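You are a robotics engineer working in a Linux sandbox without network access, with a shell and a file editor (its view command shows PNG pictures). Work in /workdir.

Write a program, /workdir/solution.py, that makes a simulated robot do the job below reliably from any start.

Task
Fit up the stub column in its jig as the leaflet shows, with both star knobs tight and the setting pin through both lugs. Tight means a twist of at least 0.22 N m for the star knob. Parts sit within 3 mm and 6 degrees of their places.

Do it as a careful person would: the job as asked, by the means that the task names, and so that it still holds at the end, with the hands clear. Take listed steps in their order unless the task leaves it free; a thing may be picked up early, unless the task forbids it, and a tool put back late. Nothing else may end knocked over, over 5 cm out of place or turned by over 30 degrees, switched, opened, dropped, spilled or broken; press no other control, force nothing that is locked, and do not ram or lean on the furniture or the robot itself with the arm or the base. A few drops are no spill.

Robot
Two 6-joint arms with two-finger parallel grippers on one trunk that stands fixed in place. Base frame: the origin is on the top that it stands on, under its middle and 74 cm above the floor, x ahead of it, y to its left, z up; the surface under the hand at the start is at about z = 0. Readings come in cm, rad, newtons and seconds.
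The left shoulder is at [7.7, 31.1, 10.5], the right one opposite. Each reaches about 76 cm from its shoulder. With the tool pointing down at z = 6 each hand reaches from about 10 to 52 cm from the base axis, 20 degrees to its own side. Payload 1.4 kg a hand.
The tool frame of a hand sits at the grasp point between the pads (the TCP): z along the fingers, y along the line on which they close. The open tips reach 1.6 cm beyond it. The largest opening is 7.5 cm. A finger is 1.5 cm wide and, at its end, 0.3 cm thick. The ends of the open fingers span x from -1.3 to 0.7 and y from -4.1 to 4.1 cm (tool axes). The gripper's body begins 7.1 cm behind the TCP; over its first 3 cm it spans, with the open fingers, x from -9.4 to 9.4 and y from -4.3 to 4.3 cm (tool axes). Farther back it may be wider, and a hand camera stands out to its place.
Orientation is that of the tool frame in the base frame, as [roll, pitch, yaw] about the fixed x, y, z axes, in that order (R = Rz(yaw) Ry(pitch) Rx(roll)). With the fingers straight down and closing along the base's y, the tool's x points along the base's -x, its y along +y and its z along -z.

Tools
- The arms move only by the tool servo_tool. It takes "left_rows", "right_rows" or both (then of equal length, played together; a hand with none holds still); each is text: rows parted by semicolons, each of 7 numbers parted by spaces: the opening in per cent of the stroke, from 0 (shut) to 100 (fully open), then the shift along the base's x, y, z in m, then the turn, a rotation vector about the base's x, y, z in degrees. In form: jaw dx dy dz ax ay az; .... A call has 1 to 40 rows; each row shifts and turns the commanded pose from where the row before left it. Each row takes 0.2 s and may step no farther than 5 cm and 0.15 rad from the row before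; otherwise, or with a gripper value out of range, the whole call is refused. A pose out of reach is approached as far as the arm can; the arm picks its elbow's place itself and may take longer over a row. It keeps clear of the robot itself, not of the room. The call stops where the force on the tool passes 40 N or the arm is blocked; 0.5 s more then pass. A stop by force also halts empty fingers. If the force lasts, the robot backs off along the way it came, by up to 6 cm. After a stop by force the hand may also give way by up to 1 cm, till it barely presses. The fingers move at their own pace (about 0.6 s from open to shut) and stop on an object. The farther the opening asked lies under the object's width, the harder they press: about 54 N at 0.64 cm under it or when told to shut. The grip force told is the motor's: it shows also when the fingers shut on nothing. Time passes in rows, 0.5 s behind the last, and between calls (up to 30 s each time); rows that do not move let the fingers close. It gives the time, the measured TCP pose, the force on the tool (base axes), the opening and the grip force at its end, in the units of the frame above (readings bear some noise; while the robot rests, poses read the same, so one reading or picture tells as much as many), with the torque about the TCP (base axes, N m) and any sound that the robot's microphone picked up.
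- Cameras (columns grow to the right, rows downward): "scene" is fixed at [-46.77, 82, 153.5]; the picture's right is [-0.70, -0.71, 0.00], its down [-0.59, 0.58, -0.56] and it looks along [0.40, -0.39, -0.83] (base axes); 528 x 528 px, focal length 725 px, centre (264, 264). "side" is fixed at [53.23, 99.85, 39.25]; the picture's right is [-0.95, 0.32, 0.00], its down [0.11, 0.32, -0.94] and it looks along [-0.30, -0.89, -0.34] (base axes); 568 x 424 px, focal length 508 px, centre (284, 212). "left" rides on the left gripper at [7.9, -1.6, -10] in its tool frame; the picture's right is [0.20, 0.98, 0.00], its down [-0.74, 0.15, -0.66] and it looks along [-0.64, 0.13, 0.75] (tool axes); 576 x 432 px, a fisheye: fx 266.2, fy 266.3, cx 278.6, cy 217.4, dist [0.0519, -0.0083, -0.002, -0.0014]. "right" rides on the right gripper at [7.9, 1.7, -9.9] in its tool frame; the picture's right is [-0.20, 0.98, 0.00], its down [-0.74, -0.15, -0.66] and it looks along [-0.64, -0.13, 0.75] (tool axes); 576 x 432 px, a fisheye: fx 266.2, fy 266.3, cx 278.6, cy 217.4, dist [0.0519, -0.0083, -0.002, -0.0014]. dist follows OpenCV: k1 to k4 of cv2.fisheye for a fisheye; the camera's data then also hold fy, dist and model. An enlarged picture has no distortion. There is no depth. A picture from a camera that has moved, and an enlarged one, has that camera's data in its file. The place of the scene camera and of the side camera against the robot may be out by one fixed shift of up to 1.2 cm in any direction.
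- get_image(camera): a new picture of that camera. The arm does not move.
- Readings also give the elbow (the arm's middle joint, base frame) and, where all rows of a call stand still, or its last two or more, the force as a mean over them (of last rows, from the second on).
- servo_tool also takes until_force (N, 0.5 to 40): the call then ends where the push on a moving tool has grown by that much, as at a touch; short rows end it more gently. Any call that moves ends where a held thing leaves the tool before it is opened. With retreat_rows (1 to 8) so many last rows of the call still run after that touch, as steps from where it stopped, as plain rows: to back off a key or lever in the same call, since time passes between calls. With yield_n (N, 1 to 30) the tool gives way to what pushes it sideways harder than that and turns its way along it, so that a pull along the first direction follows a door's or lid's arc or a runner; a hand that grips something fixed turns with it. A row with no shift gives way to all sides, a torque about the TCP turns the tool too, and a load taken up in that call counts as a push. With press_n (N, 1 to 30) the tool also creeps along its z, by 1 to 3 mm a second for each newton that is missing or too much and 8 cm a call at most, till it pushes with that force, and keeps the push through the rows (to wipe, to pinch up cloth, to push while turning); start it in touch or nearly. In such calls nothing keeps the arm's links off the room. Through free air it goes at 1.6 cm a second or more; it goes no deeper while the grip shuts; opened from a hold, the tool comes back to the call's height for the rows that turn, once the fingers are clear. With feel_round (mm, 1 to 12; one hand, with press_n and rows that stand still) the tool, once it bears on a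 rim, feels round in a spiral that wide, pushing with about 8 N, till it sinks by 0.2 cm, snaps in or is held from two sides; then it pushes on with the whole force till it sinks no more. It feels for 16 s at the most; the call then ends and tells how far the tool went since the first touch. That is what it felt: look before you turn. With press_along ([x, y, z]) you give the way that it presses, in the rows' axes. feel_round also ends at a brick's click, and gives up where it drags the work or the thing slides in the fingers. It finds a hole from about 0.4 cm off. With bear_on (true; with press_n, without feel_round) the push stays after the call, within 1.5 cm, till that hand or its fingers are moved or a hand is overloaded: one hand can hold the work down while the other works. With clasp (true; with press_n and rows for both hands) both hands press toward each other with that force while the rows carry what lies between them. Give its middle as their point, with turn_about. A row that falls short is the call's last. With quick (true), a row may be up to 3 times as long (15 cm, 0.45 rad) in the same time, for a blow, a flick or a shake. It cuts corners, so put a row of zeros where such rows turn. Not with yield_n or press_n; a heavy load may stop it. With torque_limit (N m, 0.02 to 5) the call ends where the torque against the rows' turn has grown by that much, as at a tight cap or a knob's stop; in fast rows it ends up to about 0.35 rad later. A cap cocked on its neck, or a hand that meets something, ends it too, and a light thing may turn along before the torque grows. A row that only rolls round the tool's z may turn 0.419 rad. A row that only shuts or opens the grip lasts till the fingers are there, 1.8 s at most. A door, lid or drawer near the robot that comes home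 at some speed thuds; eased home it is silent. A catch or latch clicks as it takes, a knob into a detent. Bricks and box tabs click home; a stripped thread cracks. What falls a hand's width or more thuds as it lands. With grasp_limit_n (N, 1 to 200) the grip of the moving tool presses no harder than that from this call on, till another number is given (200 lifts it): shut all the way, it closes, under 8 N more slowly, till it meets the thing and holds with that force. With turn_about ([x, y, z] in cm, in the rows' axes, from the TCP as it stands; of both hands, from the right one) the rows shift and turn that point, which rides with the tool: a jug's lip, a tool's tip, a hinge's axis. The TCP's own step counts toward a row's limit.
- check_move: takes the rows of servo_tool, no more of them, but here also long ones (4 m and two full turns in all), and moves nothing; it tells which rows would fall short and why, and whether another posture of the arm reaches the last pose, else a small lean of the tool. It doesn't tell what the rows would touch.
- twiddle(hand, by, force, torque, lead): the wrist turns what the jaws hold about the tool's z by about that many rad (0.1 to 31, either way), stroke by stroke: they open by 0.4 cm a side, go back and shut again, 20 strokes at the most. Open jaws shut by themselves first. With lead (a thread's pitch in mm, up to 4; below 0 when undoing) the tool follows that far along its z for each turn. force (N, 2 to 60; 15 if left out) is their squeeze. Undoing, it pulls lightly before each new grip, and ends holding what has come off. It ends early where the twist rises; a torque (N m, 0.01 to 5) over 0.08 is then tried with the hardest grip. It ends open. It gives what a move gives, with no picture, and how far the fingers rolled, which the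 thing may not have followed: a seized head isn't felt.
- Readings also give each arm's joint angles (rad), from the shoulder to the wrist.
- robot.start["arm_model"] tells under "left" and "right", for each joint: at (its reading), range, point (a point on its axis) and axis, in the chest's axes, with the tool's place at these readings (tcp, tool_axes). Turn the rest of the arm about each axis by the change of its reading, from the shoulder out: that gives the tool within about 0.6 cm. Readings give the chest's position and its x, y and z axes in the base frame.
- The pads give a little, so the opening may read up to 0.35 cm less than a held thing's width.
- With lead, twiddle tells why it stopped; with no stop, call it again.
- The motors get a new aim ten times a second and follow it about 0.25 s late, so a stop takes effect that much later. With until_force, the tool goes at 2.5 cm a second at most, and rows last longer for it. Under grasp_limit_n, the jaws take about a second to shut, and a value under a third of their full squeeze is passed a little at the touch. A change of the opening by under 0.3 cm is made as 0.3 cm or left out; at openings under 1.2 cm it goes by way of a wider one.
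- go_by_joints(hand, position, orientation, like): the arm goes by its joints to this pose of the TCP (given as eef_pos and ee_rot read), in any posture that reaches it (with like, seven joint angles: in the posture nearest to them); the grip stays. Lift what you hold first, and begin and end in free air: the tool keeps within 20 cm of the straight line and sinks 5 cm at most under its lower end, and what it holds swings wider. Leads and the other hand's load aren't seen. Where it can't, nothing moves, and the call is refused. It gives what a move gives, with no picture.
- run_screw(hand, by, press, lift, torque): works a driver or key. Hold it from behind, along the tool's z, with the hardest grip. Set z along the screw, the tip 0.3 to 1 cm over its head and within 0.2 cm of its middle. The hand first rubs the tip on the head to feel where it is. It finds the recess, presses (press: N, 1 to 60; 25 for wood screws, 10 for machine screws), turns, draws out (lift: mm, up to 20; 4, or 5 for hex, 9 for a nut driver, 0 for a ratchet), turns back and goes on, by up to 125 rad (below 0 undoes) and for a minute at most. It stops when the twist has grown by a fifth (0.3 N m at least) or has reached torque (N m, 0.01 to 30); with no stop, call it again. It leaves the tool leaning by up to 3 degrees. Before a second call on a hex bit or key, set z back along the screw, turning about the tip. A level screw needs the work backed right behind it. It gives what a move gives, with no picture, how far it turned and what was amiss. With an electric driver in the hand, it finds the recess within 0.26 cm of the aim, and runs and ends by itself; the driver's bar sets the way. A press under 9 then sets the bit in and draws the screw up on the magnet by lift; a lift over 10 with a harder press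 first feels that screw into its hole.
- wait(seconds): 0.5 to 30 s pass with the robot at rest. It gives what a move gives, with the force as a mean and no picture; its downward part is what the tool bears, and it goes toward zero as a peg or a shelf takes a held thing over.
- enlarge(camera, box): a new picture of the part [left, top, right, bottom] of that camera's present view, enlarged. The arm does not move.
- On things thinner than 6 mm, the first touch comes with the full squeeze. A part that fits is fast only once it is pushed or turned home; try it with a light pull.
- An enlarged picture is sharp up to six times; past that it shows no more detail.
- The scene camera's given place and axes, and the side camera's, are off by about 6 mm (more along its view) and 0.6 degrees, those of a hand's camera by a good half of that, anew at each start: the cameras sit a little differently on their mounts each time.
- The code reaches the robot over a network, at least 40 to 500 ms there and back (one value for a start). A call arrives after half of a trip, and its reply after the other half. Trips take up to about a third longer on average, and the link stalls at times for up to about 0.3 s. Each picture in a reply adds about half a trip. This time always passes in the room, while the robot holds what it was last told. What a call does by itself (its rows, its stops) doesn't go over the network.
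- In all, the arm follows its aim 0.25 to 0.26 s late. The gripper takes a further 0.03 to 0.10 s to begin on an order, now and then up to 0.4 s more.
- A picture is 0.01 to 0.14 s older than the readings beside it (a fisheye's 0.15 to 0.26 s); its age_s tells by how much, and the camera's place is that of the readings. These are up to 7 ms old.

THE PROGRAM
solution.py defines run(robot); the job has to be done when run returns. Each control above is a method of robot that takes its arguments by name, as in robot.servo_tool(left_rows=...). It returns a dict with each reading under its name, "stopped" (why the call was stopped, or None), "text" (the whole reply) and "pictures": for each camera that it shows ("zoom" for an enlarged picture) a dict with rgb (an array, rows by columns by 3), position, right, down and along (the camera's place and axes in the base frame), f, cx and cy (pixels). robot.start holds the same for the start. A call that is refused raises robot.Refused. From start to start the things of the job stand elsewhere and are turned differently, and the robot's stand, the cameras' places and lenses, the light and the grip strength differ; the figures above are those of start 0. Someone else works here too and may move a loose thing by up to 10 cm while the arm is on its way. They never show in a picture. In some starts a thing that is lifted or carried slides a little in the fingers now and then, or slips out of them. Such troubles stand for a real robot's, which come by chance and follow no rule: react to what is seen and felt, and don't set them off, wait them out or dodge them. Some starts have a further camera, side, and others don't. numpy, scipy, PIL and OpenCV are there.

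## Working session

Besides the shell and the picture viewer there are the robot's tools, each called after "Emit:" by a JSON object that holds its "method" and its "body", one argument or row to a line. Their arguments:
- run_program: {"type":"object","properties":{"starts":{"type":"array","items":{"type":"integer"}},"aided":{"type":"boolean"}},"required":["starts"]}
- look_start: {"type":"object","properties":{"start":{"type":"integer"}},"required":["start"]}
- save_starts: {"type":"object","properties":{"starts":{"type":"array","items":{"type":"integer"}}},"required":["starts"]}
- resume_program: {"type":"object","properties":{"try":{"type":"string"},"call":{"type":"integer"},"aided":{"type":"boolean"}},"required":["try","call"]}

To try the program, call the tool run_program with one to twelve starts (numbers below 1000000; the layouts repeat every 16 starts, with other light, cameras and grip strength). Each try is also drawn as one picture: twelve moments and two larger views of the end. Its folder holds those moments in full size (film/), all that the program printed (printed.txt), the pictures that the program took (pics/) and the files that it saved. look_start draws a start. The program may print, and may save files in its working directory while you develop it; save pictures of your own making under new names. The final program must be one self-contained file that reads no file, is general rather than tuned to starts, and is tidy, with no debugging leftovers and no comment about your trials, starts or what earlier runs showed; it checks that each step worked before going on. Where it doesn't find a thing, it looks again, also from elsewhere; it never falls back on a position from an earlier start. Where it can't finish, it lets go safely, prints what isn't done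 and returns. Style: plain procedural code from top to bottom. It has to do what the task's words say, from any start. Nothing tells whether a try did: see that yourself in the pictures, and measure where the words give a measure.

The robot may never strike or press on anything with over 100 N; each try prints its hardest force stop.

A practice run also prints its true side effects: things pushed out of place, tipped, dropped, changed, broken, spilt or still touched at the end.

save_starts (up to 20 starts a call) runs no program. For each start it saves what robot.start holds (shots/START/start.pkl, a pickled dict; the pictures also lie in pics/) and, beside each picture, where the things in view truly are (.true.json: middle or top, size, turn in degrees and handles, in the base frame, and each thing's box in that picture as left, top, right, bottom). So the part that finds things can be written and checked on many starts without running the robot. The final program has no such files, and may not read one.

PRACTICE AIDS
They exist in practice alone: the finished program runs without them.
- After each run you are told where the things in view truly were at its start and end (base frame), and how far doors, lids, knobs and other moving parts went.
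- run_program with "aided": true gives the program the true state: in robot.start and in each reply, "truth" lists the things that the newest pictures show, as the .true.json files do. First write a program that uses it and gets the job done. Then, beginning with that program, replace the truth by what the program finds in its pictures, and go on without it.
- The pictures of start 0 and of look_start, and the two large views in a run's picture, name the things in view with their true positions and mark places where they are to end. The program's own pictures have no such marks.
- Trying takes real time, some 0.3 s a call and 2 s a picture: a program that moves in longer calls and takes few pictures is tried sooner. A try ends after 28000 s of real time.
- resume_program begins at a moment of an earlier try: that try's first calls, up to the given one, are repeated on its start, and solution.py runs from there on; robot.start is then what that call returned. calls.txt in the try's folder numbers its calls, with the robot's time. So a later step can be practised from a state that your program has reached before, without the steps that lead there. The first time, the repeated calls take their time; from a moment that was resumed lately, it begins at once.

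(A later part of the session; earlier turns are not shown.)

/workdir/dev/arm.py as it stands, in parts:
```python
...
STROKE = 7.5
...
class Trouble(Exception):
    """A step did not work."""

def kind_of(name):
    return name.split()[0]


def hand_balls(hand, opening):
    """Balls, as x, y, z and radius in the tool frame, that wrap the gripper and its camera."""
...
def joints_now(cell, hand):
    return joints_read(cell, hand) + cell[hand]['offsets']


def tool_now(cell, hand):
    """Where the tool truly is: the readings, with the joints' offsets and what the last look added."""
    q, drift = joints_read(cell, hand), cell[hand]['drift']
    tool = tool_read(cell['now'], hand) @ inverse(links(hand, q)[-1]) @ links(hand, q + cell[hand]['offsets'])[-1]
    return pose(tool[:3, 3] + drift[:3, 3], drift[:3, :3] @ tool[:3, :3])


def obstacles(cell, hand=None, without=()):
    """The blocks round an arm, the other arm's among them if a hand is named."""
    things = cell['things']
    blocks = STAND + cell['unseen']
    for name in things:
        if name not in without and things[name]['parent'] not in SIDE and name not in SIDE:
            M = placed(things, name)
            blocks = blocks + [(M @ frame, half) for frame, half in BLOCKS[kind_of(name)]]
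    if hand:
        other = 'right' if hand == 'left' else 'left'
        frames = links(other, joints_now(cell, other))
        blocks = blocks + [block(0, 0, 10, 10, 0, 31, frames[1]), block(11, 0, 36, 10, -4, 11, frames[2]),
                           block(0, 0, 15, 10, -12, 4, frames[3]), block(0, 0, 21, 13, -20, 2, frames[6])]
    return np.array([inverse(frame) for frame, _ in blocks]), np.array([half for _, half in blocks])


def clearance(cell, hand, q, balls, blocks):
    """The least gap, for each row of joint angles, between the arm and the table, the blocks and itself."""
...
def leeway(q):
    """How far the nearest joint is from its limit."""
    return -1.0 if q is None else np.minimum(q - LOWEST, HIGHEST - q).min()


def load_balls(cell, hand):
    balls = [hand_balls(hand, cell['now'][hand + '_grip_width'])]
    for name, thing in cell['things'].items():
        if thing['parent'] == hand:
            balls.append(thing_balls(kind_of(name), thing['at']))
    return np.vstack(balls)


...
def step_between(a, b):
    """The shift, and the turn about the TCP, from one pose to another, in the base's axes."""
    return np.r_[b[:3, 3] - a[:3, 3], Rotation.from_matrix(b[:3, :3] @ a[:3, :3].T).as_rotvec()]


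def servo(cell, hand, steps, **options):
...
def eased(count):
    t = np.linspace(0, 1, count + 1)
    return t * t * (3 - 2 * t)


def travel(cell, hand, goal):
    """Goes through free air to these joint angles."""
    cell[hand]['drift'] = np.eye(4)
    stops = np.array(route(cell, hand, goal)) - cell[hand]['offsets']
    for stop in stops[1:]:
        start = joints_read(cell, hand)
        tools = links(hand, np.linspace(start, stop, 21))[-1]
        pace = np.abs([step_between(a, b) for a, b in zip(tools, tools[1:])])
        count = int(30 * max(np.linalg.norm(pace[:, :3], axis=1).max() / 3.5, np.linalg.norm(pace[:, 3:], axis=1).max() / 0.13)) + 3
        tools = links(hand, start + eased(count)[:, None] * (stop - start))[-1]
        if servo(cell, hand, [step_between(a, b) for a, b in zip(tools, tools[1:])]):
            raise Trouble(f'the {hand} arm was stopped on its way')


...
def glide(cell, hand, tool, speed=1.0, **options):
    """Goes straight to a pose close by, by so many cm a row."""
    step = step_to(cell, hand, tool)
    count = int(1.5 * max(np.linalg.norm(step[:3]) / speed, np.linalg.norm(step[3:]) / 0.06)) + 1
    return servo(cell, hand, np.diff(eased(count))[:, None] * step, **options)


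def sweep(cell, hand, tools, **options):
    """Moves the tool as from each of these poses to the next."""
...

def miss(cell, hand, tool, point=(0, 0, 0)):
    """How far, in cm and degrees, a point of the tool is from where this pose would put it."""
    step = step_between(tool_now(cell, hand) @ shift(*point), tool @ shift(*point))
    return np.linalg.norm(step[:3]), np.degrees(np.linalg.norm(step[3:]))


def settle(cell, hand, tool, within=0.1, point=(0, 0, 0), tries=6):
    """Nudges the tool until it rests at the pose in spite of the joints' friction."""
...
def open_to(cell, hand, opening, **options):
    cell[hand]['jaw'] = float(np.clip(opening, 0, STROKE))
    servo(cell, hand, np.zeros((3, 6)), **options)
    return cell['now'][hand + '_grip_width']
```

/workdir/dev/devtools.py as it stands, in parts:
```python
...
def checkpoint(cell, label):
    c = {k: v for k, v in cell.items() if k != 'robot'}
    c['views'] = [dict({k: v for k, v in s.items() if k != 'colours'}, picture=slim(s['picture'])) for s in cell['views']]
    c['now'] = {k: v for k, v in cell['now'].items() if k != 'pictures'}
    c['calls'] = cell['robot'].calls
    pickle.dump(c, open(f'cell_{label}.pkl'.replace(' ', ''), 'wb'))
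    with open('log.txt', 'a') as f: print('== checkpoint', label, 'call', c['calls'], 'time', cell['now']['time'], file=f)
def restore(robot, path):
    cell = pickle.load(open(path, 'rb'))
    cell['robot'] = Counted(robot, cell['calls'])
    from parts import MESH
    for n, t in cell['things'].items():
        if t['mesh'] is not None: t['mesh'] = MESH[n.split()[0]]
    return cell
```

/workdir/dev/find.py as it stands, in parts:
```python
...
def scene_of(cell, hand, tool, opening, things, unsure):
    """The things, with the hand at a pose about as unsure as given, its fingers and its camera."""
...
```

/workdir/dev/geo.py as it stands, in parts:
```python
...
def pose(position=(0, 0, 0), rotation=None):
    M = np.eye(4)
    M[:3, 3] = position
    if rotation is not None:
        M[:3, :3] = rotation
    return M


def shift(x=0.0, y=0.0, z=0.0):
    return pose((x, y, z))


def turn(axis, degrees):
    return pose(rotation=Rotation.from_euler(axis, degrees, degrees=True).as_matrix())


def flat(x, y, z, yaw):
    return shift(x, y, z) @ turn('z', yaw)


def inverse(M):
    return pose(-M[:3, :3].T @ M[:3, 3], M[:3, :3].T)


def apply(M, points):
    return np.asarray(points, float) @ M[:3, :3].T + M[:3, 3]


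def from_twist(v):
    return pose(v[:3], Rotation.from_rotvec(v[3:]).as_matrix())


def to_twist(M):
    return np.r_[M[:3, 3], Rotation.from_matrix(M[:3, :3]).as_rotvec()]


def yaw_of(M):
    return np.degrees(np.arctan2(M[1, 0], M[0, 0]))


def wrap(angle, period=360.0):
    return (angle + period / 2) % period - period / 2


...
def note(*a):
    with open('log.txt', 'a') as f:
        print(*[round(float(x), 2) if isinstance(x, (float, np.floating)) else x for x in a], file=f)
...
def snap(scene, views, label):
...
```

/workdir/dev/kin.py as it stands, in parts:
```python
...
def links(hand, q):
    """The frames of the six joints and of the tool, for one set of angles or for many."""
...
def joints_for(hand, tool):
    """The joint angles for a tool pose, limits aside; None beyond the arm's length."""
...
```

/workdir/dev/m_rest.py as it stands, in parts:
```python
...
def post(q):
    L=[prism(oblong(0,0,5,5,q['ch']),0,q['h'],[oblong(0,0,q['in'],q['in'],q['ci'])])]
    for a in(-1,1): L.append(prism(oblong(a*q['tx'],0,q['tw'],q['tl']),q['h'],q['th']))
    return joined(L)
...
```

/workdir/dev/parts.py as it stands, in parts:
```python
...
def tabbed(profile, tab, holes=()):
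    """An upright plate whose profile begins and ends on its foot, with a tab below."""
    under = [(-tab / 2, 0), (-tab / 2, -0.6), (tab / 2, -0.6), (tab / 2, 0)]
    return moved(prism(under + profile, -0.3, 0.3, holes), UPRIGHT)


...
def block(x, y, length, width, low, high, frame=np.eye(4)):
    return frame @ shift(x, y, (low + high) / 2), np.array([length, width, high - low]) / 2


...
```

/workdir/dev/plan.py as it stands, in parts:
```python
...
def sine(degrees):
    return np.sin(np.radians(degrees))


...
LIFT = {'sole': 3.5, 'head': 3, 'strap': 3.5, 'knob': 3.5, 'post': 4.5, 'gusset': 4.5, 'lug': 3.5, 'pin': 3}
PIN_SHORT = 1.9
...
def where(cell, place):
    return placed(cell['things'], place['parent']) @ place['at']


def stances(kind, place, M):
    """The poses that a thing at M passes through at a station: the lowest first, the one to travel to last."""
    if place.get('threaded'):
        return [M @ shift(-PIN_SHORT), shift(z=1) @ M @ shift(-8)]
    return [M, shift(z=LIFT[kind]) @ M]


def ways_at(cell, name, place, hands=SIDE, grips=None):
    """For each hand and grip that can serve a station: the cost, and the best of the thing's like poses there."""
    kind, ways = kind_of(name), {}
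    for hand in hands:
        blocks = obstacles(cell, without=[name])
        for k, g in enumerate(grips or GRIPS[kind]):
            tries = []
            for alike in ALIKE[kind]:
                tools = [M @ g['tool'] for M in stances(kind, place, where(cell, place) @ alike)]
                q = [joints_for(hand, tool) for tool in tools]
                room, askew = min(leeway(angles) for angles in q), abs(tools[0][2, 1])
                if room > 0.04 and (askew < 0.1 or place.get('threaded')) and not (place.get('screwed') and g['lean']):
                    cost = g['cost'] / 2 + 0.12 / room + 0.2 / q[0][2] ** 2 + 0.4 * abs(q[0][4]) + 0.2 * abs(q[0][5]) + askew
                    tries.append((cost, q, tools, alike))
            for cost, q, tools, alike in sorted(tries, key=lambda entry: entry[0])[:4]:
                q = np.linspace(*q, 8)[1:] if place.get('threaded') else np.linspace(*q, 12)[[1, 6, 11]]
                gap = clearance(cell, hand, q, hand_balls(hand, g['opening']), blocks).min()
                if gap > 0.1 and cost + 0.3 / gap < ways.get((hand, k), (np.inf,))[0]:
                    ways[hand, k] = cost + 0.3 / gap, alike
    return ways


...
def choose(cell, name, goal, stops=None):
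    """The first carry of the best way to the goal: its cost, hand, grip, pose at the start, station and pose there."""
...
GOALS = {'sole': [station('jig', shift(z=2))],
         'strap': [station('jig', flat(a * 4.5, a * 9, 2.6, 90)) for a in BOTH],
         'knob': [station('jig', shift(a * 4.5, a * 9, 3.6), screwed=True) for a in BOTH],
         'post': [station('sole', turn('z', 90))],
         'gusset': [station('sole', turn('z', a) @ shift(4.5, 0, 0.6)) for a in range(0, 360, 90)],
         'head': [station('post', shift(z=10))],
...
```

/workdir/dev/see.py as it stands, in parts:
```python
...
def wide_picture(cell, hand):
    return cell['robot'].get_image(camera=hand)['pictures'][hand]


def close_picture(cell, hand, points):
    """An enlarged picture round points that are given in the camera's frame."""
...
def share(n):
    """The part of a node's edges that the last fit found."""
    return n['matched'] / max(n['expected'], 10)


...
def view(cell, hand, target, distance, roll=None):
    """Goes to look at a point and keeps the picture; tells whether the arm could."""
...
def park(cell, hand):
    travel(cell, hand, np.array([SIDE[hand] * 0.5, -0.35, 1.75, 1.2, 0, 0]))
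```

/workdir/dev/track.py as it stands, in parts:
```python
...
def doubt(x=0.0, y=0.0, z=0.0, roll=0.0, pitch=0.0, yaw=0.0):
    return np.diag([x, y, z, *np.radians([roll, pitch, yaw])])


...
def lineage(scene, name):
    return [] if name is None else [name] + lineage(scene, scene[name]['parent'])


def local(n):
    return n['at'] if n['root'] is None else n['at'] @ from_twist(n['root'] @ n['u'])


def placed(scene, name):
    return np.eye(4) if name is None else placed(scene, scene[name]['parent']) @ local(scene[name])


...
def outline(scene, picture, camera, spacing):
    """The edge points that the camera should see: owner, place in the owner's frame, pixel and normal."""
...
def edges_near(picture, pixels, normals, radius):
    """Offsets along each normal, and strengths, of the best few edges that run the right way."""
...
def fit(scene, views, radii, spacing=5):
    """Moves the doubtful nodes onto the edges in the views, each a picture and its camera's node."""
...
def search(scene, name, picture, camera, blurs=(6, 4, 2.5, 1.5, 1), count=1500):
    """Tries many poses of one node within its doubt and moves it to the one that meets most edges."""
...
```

View /tmp/a.png

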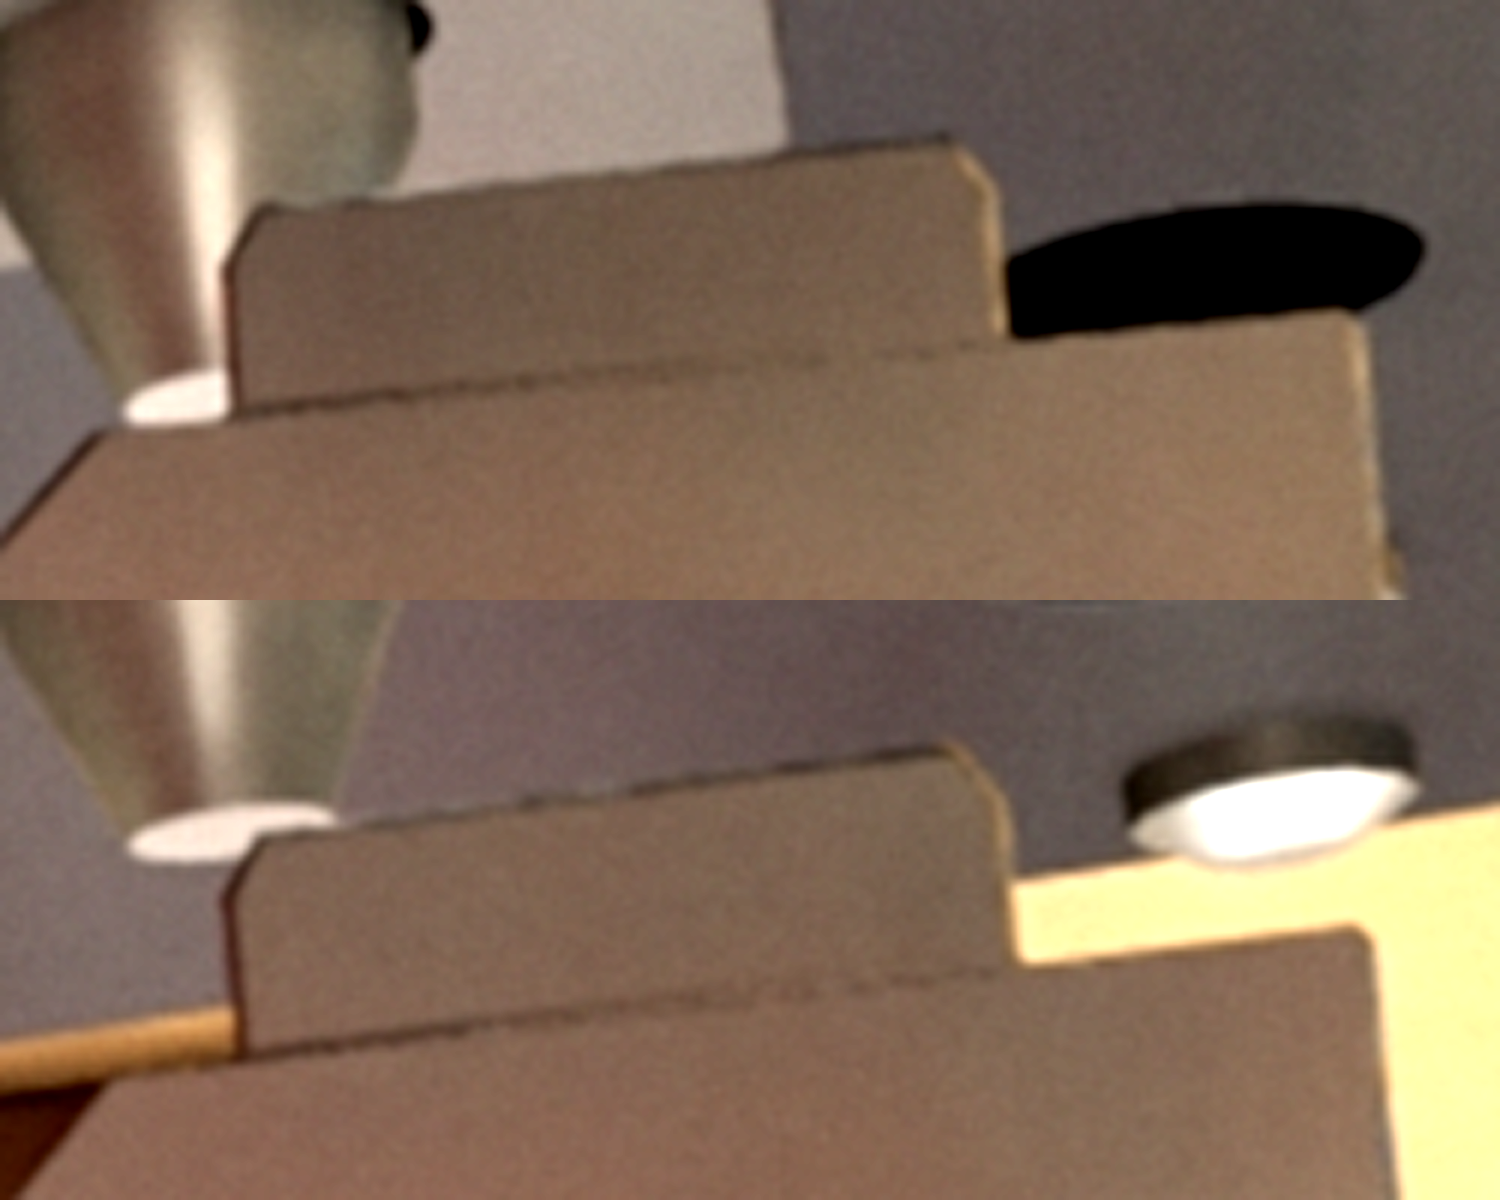

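```bash
cd /workdir; python - <<'EOF'
s=open('dev/parts.py').read()
s=s.replace("""    under = [(-tab / 2, 0), (-tab / 2, -0.6), (tab / 2, -0.6), (tab / 2, 0)]
""","""    half = [(tab / 2 - 0.12, -0.56), (tab / 2, -0.42), (tab / 2, 0)]
    under = [(-x, z) for x, z in half[::-1]] + half
""")
open('dev/parts.py','w').write(s)

s=open('dev/see.py').read()
s=s.replace("""    travel(cell, hand, np.array([SIDE[hand] * 0.5, -0.35, 1.75, 1.2, 0, 0]))""","""    goal = np.array([SIDE[hand] * 0.5, -0.35, 1.75, 1.2, 0, 0])
    if np.abs(joints_now(cell, hand) - goal).max() > 0.2:
        travel(cell, hand, goal)""")
open('dev/see.py','w').write(s)

s=open('dev/arm.py').read()
s=s.replace("""    cell[hand]['drift'] = np.eye(4)
    stops""","""    if leeway(goal) < 0:
        raise Trouble(f'the {hand} arm falls short')
    cell[hand]['drift'] = np.eye(4)
    stops""")
s=s.replace("""def kind_of(name):""","""def other(hand):
    return 'right' if hand == 'left' else 'left'


def kind_of(name):""").replace("""        other = 'right' if hand == 'left' else 'left'
        frames = links(other, joints_now(cell, other))""","""        frames = links(other(hand), joints_now(cell, other(hand)))""")
s=s.replace("""def miss(cell""","""def rise(cell, hand, height, rows=3):
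    return servo(cell, hand, np.outer(np.r_[np.diff(eased(rows)), 0], (0, 0, height, 0, 0, 0)))


def miss(cell""")
open('dev/arm.py','w').write(s)

s=open('dev/plan.py').read()
old=s[s.index("def stances"):s.index("def ways_at")]
new='''def above(kind, place, M, height):
    """The pose from which a thing comes down to M at a station; a gusset keeps off the post."""
    return shift(z=height) @ M @ shift(0.15 * height * (kind == 'gusset' and place['parent'] == 'sole'))


def stances(kind, place, M):
    """The poses that a thing at M passes through at a station: the lowest first, the one to travel to second."""
    if place.get('threaded'):
        return [M @ shift(-PIN_SHORT), shift(z=0.5) @ M @ shift(-8)]
    return [M, above(kind, place, M, LIFT[kind])] + [M @ turn('z', -a) for a in (70, 135) if place.get('screwed')]


'''
s=s.replace(old,new)
s=s.replace("""                q = np.linspace(*q, 8)[1:] if place.get('threaded') else np.linspace(*q, 12)[[1, 6, 11]]
""","""                q = np.vstack([np.linspace(*q[:2], 12)[[1, 4, 7, 11]], *q[2:]])
""")
open('dev/plan.py','w').write(s)
EOF
cat > dev/handle.py <<'EOF'
from plan import *

# ---------------------------------------------------------------- close looks

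LOOSE = doubt(0.6, 0.6, yaw=3)
SEATED = doubt(0.04, 0.04, 0.01, 0.3, 0.3, 0.6)
UNSEATED = doubt(0.2, 0.2, 0.2, 3, 3, 3)
GRIPPED = doubt(0.06, 0.04, 0.06, 0.7, 1, 0.7)
SLIPPED = doubt(0.5, 0.05, 0.5, 2, 10, 2)


def in_own_frame(at, root):
    """A doubt about the parent's origin and axes, as it is in the frame of a child at that pose."""
    back = at[:3, :3].T
    return np.block([[back, back @ np.cross(at[:3, 3], np.eye(3))], [np.zeros((3, 3)), back]]) @ root


def corners_of(things, name):
    return apply(placed(things, name), things[name]['mesh']['edges'][:, 0])


def attach(things, name, parent):
    things[name]['at'] = inverse(placed(things, parent)) @ placed(things, name)
    things[name]['parent'] = parent


def turn_tabs(scene, picture):
    """Turns the post by a right angle if its tabs show better that way."""
    poses, scores = [local(scene['post']) @ turn('z', a) for a in (0, 90)], []
    for M in poses:
        seen = outline(dict(scene, post=dict(scene['post'], at=M, root=None)), picture, 'camera', 3)
        rows = (seen['owner'] == 'post') & (seen['own'][:, 2] > 10.1)
        offsets, strengths = edges_near(picture, seen['pixels'][rows], seen['normals'][rows], 3) if rows.any() else np.zeros((2, 1, 1))
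        scores.append((strengths * np.exp(-0.25 * offsets ** 2)).max(1).mean())
    note('post tabs', np.array(scores))
    scene['post'].update(at=poses[int(scores[1] > scores[0] + 0.05)], u=np.zeros(6))


def look(cell, hand, focus, points=None, unsure=None, rough=False):
    """Fits the things near a hand, and the hand itself, to new pictures; gives the share of the focus's edges found.
    An enlarged picture is added round the points, if there are any."""
    things, arm, tool = cell['things'], cell[hand], tool_now(cell, hand)
    tops = {name: lineage(things, name)[-1] for name in things if name not in SIDE and name != 'leaflet'}
    anchor, near = tops[focus], {}
    for name, top in tops.items():
        if top in (hand, anchor) or top not in SIDE and np.linalg.norm(things[top]['at'][:2, 3] - tool[:2, 3]) < 22:
            near[name] = dict(things[name], root=LOOSE if top == name != 'jig' else None)
    held = [name for name in near if tops[name] == hand]
    scene = scene_of(cell, hand, tool, cell['now'][hand + '_grip_width'], near, doubt(0.3, 0.3, 0.3, 0.7, 0.7, 0.7))
    views = [(wide_picture(cell, hand), 'camera')]
    if rough and anchor != hand:
        lost = hand if anchor == 'jig' else anchor
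        scene[lost]['root'] = doubt(0.8, 0.8, 0.4, 1, 1, 1.5) if lost == hand else doubt(1.2, 1.2, yaw=12 if kind_of(lost) == 'knob' else 4)
        search(scene, lost, *views[0], count=800)
    fit(scene, views, (7, 4))
    for name in near:
        if tops[name] != name:
            scene[name]['root'] = in_own_frame(near[name]['at'], GRIPPED) if name in held else (unsure or {}).get(name, SEATED)
    fit(scene, views, (3, 2))
    if points is not None:
        views.append((close_picture(cell, hand, apply(inverse(placed(scene, 'camera')), points)), 'camera'))
        fit(scene, views, (5, 3, 2), 6)
        if focus == anchor == 'post':
            turn_tabs(scene, views[1][0])
    for name in held:
        if scene[name]['expected'] > 40 and share(scene[name]) < 0.5:
            second = {key: dict(n) for key, n in scene.items()}
            second[name].update(root=in_own_frame(near[name]['at'], SLIPPED), u=np.zeros(6))
            search(second, name, *views[0], count=800)
            fit(second, views, (5, 3, 2), 6)
            note('SLIP?', share(scene[name]), share(second[name]))
            scene = second if share(second[name]) > share(scene[name]) + 0.1 else scene
    note('look', snap(scene, views, focus), focus, ' '.join(f"{n[:3]}{n[-1]}={share(scene[n]):.2f}/{scene[n]['expected']:.0f}" for n in near if n in (focus, anchor, *held)),
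         'hand', np.array(step_between(tool, placed(scene, hand))) * (1, 1, 1, 57.3, 57.3, 57.3))
    found = [name for name in near if share(scene[name]) > 0.35]
    if any(tops[name] == anchor != hand for name in found):
        arm['drift'] = np.eye(4)
        arm['drift'] = from_twist(step_between(tool_now(cell, hand), placed(scene, hand)))
        things[hand]['at'] = placed(scene, hand)
    for name in near:
        if name in found or any(tops[part] == name for part in found):
            if name == focus or name in held:
                note('   moved', name, to_twist(inverse(things[name]['at']) @ local(scene[name])) * (1, 1, 1, 57.3, 57.3, 57.3))
            things[name]['at'] = local(scene[name])
    return share(scene[focus])


# ---------------------------------------------------------------- picking up

def pick(cell, name, plan):
    """Takes a thing by the planned grip and lifts it clear."""
    things, hand, g, kind = cell['things'], plan['hand'], plan['grip'], kind_of(name)

    def tool(height):
        return above(kind, things[name], placed(things, name), height) @ g['tool']

    note('PICK', name, hand, 'lean', g['lean'], 'cost', plan['cost'], 't', cell['now']['time'])
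    things[name]['at'] = things[name]['at'] @ plan['from']
    park(cell, other(hand))
    cell[hand]['jaw'] = g['opening']
    hovers = [joints_for(hand, tool(LIFT[kind] + more)) for more in (2, 1, 0)]
    travel(cell, hand, next((q for q in hovers if leeway(q) > 0.05), hovers[-1]))
    for height, within in ((LIFT[kind], 0.2), (0, 0.12), (0, 0.12)):
        found = look(cell, hand, name, corners_of(things, name), rough=height > 0)
        far, turned = miss(cell, hand, tool(height))
        note('  miss', far, turned)
        if found < 0.35 or far > 6 or turned > 25:
            raise Trouble(f'the {name} is not where it was')
        if far > within or turned > 1.5:
            if far > 0.8:
                glide(cell, hand, tool(height))
            settle(cell, hand, tool(height), within)
    width = open_to(cell, hand, 0)
    note('  shut', width)
    if abs(width - g['width']) > 0.3:
        raise Trouble(f'the {name} was not gripped')
    look(cell, hand, name, corners_of(things, name), {name: doubt(0.05, 0.1, 0.02, 1, 0.5, 1.5)})
    clear = tool(LIFT[kind] + 0.5)[:3, 3] - tool(0)[:3, 3]
    attach(things, name, hand)
    clear = pose(clear) @ tool_now(cell, hand)
    rise(cell, hand, 1.2, 5)
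    glide(cell, hand, clear, 0.7)
    if look(cell, hand, name, corners_of(things, name)) < 0.35:
        raise Trouble(f'the {name} was not lifted')


# ---------------------------------------------------------------- setting down
# For each kind: how far over its place it first meets something, the level of its lowest edge, and its tilts.

MEETS = {'sole': 1.7, 'strap': 2.0, 'knob': 1.05, 'post': 0.6, 'gusset': 0.56, 'head': 0.6, 'lug': 0.56}
TILTS = {'post': (0.0, 2.5, 2.5, 1.5, 1.5), 'gusset': (-0.56, 0.9, 0.3, 4, 3), 'head': (0.0, 2.5, 1.0, 3, 2), 'lug': (-0.56, 1.1, 0.3, 4, 3)}
SIGHT = {'sole': (5.5, 5.5, 2.5), 'strap': (3.5, 1.5, 3), 'knob': (2.2, 2.2, 3.5), 'post': (5, 5, 3), 'gusset': (3, 2.5, 4),
         'head': (4.7, 2.8, 1.5), 'lug': (3, 2.5, 4), 'pin': (5, 2.5, 2)}


def goal_of(cell, plan):
    return where(cell, plan['place']) @ plan['to']


def off_goal(cell, name, plan):
    """The twist from the planned pose to the held thing."""
    return to_twist(inverse(goal_of(cell, plan)) @ placed(cell['things'], name))


def holding_at(cell, name, plan, M):
    """The tool pose that holds the thing at M from its planned pose."""
    return goal_of(cell, plan) @ M @ inverse(cell['things'][name]['at'])


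def look_at_place(cell, name, plan, rough=False):
    x, y, z = SIGHT[kind_of(name)]
    points = apply(goal_of(cell, plan), list(itertools.product((-x, x), (-y, y), (-0.5, z))))
    base = plan['place']['parent']
    if look(cell, plan['hand'], base or name, None if rough else points, rough=rough) < 0.3:
        raise Trouble(f'the {base or name} was not seen')


def line_up(cell, name, plan, M, within, point=(0, 0, 0)):
    """Brings the held thing, by sight, to M from its planned pose."""
    hand, things = plan['hand'], cell['things']
    if miss(cell, hand, holding_at(cell, name, plan, M))[0] > 0.8:
        glide(cell, hand, holding_at(cell, name, plan, M), 0.7)
    for _ in range(4):
        settle(cell, hand, holding_at(cell, name, plan, M), 0.7 * within, apply(things[name]['at'], point))
        look_at_place(cell, name, plan)
        far, turned = miss(cell, hand, holding_at(cell, name, plan, M), apply(things[name]['at'], point))
        note('  lined', far, turned, off_goal(cell, name, plan) * (1, 1, 1, 57.3, 57.3, 57.3))
        if far < within and turned < 0.9:
            return


def lead(cell, name, plan, keys, level=0.0):
    """Leads the held thing through poses, each x, y, z, roll and pitch about a point at that level."""
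    keys = np.array(keys, float)
    path = np.vstack([np.linspace(a, b, 4 + int(2 * np.abs(b - a)[:3].max()), endpoint=False) for a, b in zip(keys, keys[1:])] + [keys[-1]])
    return sweep(cell, plan['hand'], [holding_at(cell, name, plan, tilted(key, level)) for key in path])


def tilted(key, level):
    return shift(*key[:3]) @ shift(z=level) @ turn('xy', key[3:]) @ shift(z=-level)


def seat(cell, name, plan, attempt):
    """One try at setting the held thing into its place. A close fit goes in tilted: its lowest corner is set
    inside the hole and drawn into the hole's corner, and the thing is righted as it sinks."""
    kind, hand = kind_of(name), plan['hand']
    meets = MEETS[kind] if plan['place']['parent'] else 0.0
    if kind in TILTS and meets:
        level, length, width, roll, pitch = TILTS[kind]
        a, b = 1 if kind == 'gusset' else (-1) ** (attempt // 2), (-1) ** attempt
        x, y, dip = -0.1 * a, -0.13 * b, length * sine(pitch) + width * sine(roll)
        keys = [(x, y, meets + dip + 0.25, -roll * b, pitch * a), (x, y, meets + dip - 0.3, -roll * b, pitch * a),
                (0.45 * a, 0.5 * b, meets + dip - 0.5, -roll * b, pitch * a), (0.05 * a, 0.05 * b, -0.3, 0, 0)]
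    else:
        level, keys = 0.0, [(0, 0, meets + 0.3, 0, 0), (0, 0, -0.3, 0, 0)]
    line_up(cell, name, plan, tilted(keys[0], level), 0.12 if meets else 0.3, (0, 0, level))
    lead(cell, name, plan, keys, level)
    note('  seat', attempt, off_goal(cell, name, plan) * (1, 1, 1, 57.3, 57.3, 57.3), cell['now'][hand + '_wrist_force'])
    depth = 0.3
    if off_goal(cell, name, plan)[2] > 0.15:
        depth = 0.7
        lead(cell, name, plan, [(0, 0, -0.3, 0, 0)] + [(0.35 * a, 0.35 * b, -0.6, b, -a) for a, b in ((1, 0), (0, 1), (-1, 0), (0, -1))] + [(0, 0, -0.7, 0, 0)], level)
    look_at_place(cell, name, plan)
    height = off_goal(cell, name, plan)[2]
    note('  seat seen', off_goal(cell, name, plan) * (1, 1, 1, 57.3, 57.3, 57.3))
    rise(cell, hand, depth - 0.15 if height < 0.22 else depth + meets + 0.5)
    return height < 0.22


def let_go(cell, name, plan):
    """Opens the fingers, draws the hand away and tells whether the thing is seen in its place."""
    things, hand, kind, place = cell['things'], plan['hand'], kind_of(name), plan['place']
    M = goal_of(cell, plan)
    away = above(kind, place, M, LIFT[kind] + 0.7) @ inverse(things[name]['at'])
    open_to(cell, hand, plan['grip']['opening'])
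    things[name].update(parent=place['parent'], at=place['at'] @ plan['to'])
    glide(cell, hand, away, 0.7)
    return in_place(cell, hand, name, place['at'] @ plan['to'])


def in_place(cell, hand, name, at):
    things = cell['things']
    found = look(cell, hand, name, corners_of(things, name), {name: UNSEATED})
    off = to_twist(inverse(at) @ things[name]['at'])
    note('IN PLACE', name, found, off * (1, 1, 1, 57.3, 57.3, 57.3))
    return found > 0.4 and np.linalg.norm(off[:3]) < 0.3 and np.linalg.norm(off[3:]) < 0.1


def carry(cell, name, plan):
    """Takes the held thing through free air to just short of its place."""
    hand, kind, M = plan['hand'], kind_of(name), goal_of(cell, plan)
    back = inverse(cell['things'][name]['at'])
    hovers = [joints_for(hand, shift(z=more) @ stances(kind, plan['place'], M)[1] @ back) for more in (1.5, 0.7, 0)]
    travel(cell, hand, next((q for q in hovers if leeway(q) > 0.05), hovers[-1]))
    look_at_place(cell, name, plan, rough=True)


def set_down(cell, name, plan):
    if not any(seat(cell, name, plan, attempt) for attempt in range(10)):
        raise Trouble(f'the {name} did not go into its place')
    return let_go(cell, name, plan)


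# ---------------------------------------------------------------- the knobs

def twist(cell, hand, axis, degrees, **options):
    """Turns the tool clockwise, as seen from above, about an upright axis through this point."""
    tool, about = tool_now(cell, hand), pose(axis)
    return sweep(cell, hand, [about @ turn('z', -a) @ inverse(about) @ tool for a in degrees * eased(int(abs(degrees) / 5) + 3)], **options)


def start_thread(cell, name, plan):
    """Sets the knob on its stud and turns it under a light push until a pull no longer lifts it."""
    hand, axis = plan['hand'], goal_of(cell, plan)[:3, 3]
    for _ in range(6):
        line_up(cell, name, plan, shift(z=MEETS['knob'] + 0.3), 0.1)
        rise(cell, hand, -1.1)
        twist(cell, hand, axis, 120)
        low = tool_now(cell, hand)[2, 3]
        rise(cell, hand, 1.5)
        note('  thread', off_goal(cell, name, plan), tool_now(cell, hand)[2, 3] - low)
        if tool_now(cell, hand)[2, 3] - low < 0.35:
            rise(cell, hand, -0.8)
            return
        rise(cell, hand, 0.8)
        twist(cell, hand, axis, -120)
    raise Trouble(f'the {name} did not take its thread')


def screw_down(cell, name, plan):
    """Runs the knob down its stud stroke by stroke and tightens it."""
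    things, hand, g = cell['things'], plan['hand'], plan['grip']
    start = goal_of(cell, plan)
    axis, blocks = start[:3, 3], obstacles(cell, hand, [name])
    further = [joints_for(hand, start @ turn('z', -a) @ g['tool']) for a in (160, 195)]
    roomy = min(map(leeway, further)) > 0.04 and clearance(cell, hand, np.array(further), hand_balls(hand, STROKE), blocks).min() > 0.8
    stroke = 180 if roomy else 120
    start_thread(cell, name, plan)
    for _ in range(30):
        attach(things, name, 'jig')
        knob = placed(things, name)
        things[name]['at'] = inverse(placed(things, 'jig')) @ flat(*axis[:2], knob[2, 3], yaw_of(start) + wrap(yaw_of(knob) - yaw_of(start), 60))
        open_to(cell, hand, STROKE)
        twist(cell, hand, axis, wrap(yaw_of(tool_now(cell, hand)) - yaw_of(placed(things, name) @ g['tool']) + 90) - 90)
        settle(cell, hand, placed(things, name) @ g['tool'], 0.3)
        if look(cell, hand, name, unsure={name: doubt(0.03, 0.03, 0.15, 0.3, 0.3, 6)}, rough=True) < 0.35:
            raise Trouble(f'the {name} is not on its stud')
        height = placed(things, name)[2, 3] - axis[2]
        settle(cell, hand, placed(things, name) @ g['tool'], 0.15)
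        width = open_to(cell, hand, 0)
        attach(things, name, hand)
        stopped = twist(cell, hand, axis, stroke, torque_limit=0.3)
        note('  stroke', stroke, height, width, cell['now'][hand + '_moment'], stopped)
        if stopped and height < 0.3 and tighten(cell, hand, axis):
            break
    else:
        raise Trouble(f'the {name} did not come tight')
    attach(things, name, 'jig')
    at = things[name]['at'] = flat(*plan['place']['at'][:3, 3], yaw_of(things[name]['at']))
    open_to(cell, hand, STROKE)
    glide(cell, hand, shift(z=LIFT['knob'] + 0.5) @ tool_now(cell, hand))
    return in_place(cell, hand, name, at)


def tighten(cell, hand, axis):
    """Turns on by small steps until the twist is about twice the one asked; tells whether it got there."""
    for _ in range(8):
        twist(cell, hand, axis, 3)
        note('  torque', cell['now'][hand + '_moment'][2], yaw_of(tool_now(cell, hand)))
        if cell['now'][hand + '_moment'][2] > 0.52:
            twist(cell, hand, axis, -1.5)
            return True
    return False


# ---------------------------------------------------------------- the pin

def thread_pin(cell, name, plan):
    """Leads the pin through both lugs as far as the fingers allow, takes it again farther back and slides it home."""
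    things, hand = cell['things'], plan['hand']
    line_up(cell, name, plan, shift(-6.8), 0.12, (4, 0, 0))
    for reach in (-5.4, -4.2, -3.0, -PIN_SHORT - 0.1):
        line_up(cell, name, plan, shift(reach), 0.2, (-reach - 1.6, 0, 0))
    checkpoint(cell, 'pin short')
    for _ in range(3):
        short = -off_goal(cell, name, plan)[0]
        tool = tool_now(cell, hand)
        back = pose(-max(short + 0.15, 0) * goal_of(cell, plan)[:3, 0]) @ tool
        open_to(cell, hand, plan['grip']['opening'] + 0.6)
        attach(things, name, plan['place']['parent'])
        glide(cell, hand, back, 0.5)
        settle(cell, hand, back, 0.1)
        look(cell, hand, name, corners_of(things, name), {name: doubt(0.3, 0.08, 0.08, 0, 1.5, 1.5)})
        settle(cell, hand, back, 0.08)
        open_to(cell, hand, 0)
        attach(things, name, hand)
        line_up(cell, name, plan, np.eye(4), 0.15)
        break
    return let_go(cell, name, plan)


# ---------------------------------------------------------------- the job

def inspect(cell, name):
    """Looks at a thing from near by, with the nearer hand."""
    target = placed(cell['things'], name)[:3, 3]
    hand = min(SIDE, key=lambda hand: abs(target[1] - 30 * SIDE[hand]))
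    park(cell, other(hand))
    view(cell, hand, target + (0, 0, 8 * (name == 'post')), 22)
    return look(cell, hand, name, corners_of(cell['things'], name), rough=True)


def bring(cell, name, goal, stops):
    for _ in range(4):
        plan = choose(cell, name, goal, stops)
        if plan['cost'] == np.inf:
            raise Trouble(f'no hand can bring the {name} to its place')
        pick(cell, name, plan)
        carry(cell, name, plan)
        cell['plan'] = plan, name
        checkpoint(cell, 'carried ' + name)
        place = plan['place']
        done = (screw_down if place.get('screwed') else thread_pin if place.get('threaded') else set_down)(cell, name, plan)
        note('DONE' if done else 'NOT DONE', name, 't', cell['now']['time'])
        if place is goal:
            return


def fit_up(cell):
    for kind, goals in GOALS.items():
        goals = [goal for k, goal in enumerate(goals) if (kind, k) not in cell['done'].values()]
        while goals:
            names = [name for name in cell['things'] if kind_of(name) == kind and name not in cell['done']]
            if kind == 'post':
                inspect(cell, 'post')
            direct = [] if kind in ('gusset', 'lug', 'pin') else None
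            costs = [{name: choose(cell, name, goal, direct)['cost'] for name in names} for goal in goals]
            k = int(np.argmax([min(cost.values()) for cost in costs]))
            goal, costs = goals.pop(k), costs[k]
            stops = goals if kind == 'gusset' else direct
            if min(costs.values()) == np.inf:
                costs = {name: choose(cell, name, goal, stops)['cost'] for name in names}
            name = min(costs, key=costs.get)
            bring(cell, name, goal, stops)
            cell['done'][name] = kind, [g is goal for g in GOALS[kind]].index(True)
            checkpoint(cell, name)
EOF
python - <<'EOF'
s=open('/workdir/dev/geo.py').read()
s=s.replace("#DEV}","from devtools import checkpoint\n#DEV}")
open('/workdir/dev/geo.py','w').write(s)
EOF
cat > solution.py <<'EOF'
import sys; sys.path.insert(0,'/workdir/dev')
from handle import *
from devtools import *
def run(robot):
    cell=restore(robot,'/workdir/runs/019_start8/cell_post.pkl')
    cell['done']={'sole':('sole',0),'strap 1':('strap',0),'strap 2':('strap',1),'knob 1':('knob',1),'knob 2':('knob',0),'post':('post',0)}
    fit_up(cell)
EOF
```

```text
(no output)
```

Emit:
{"method": "resume_program", "body": {
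  "try": "runs/019_start8",
  "call": 390
}}

```text
start 8: the program crashed; ended at 853 s after 55 calls; force stops 0; side effects: none; picture: runs/023_start8/film.png
truly, at the start (base frame, cm): sole plate middle [33.1, 40.3, 2.3], turned -93.0 degrees; slotted head plate middle [46.1, 39.6, 2.3], turned -93.0 degrees; square post middle [13.9, 47.8, 5.3], turned -38.0 degrees; stiffener gusset middle [25.3, -6.2, 4.7], turned 165.0 degrees; stiffener gusset middle [24.0, -11.0, 4.7], turned 165.0 degrees; stiffener gusset middle [22.7, -15.8, 4.7], turned 165.0 degrees; stiffener gusset middle [21.4, -20.7, 4.7], turned 165.0 degrees; fork lug middle [33.4, -8.3, 3.9], turned 165.0 degrees; fork lug middle [32.1, -13.2, 3.9], turned 165.0 degrees; setting pin middle [30.1, -20.9, 3.4], turned -105.0 degrees; clamp strap middle [22.8, 62.2, 0.5], turned -65.0 degrees; clamp strap middle [44.5, 55.7, 0.5], turned 30.0 degrees; star knob middle [47.3, 5.1, 1.2], turned -92.0 degrees; star knob middle [55.1, -23.4, 1.2], turned -156.0 degrees; plate rest middle [38.4, 40.0, 1.0], turned -93.0 degrees; gusset holder middle [27.4, -14.5, 1.6], turned -105.0 degrees
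truly, at the end (base frame, cm): sole plate middle [32.0, 15.0, 2.3], turned -180.0 degrees; slotted head plate middle [46.1, 39.6, 2.3], turned -93.0 degrees; square post middle [32.0, 15.0, 7.3], turned -90.0 degrees; stiffener gusset middle [31.9, 19.5, 5.3], turned 90.0 degrees; stiffener gusset middle [24.0, -11.0, 4.7], turned 165.0 degrees; stiffener gusset middle [22.7, -15.8, 4.7], turned 165.0 degrees; fork lug middle [33.4, -8.3, 3.9], turned 165.0 degrees; fork lug middle [32.1, -13.2, 3.9], turned 165.0 degrees; setting pin middle [30.1, -20.9, 3.4], turned -105.0 degrees; clamp strap middle [36.4, 24.1, 3.1], turned 90.0 degrees; clamp strap middle [27.5, 6.0, 3.1], turned -90.0 degrees; star knob middle [27.5, 6.0, 4.8], turned 84.0 degrees; star knob middle [55.1, -23.4, 1.2], turned -156.0 degrees; plate rest middle [38.4, 40.0, 1.0], turned -93.0 degrees; stub column leaflet middle [62.6, 6.3, 13.3], turned -86.0 degrees; gusset holder middle [27.4, -14.5, 1.6], turned -105.0 degrees
Traceback (most recent call last):
  File "solution.py", line 7, in run
    fit_up(cell)
    ~~~~~~^^^^^^
  File "/workdir/dev/handle.py", line 384, in fit_up
    bring(cell, name, goal, stops)
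    ~~~~~^^^^^^^^^^^^^^^^^^^^^^^^^
  File "/workdir/dev/handle.py", line 358, in bring
    pick(cell, name, plan)
    ~~~~^^^^^^^^^^^^^^^^^^
  File "/workdir/dev/handle.py", line 108, in pick
    raise Trouble(f'the {name} is not where it was')
arm.Trouble: the gusset 1 is not where it was
```

```bash
/workdir/dev/L 150 | grep -vE "moved|^look|  miss|checkpoint carried|shut"
```

```text
/workdir/runs/023_start8
PICK gusset 1 left lean 45 cost 5.78 t 764.8
  lined 0.18 1.02 [-0.24 -0.11  0.89 -4.31  3.91 -0.21]
  lined 0.14 0.31 [-0.05 -0.21  0.94 -4.29  3.    0.2 ]
  lined 0.06 0.25 [-0.06 -0.15  0.88 -4.2   3.14  0.17]
  seat 0 [-0.24 -0.05 -0.02 -0.7   1.43  0.06] [-1.9, 0.7, -0.1]
  seat seen [-0.22 -0.06  0.01 -0.69  1.36 -0.17]
IN PLACE gusset 1 0.9 [-0.18 -0.   -0.1   0.29 -0.84  0.12]
DONE gusset 1 t 840.9
PICK gusset 1 left lean 0 cost 4.02 t 840.9
```

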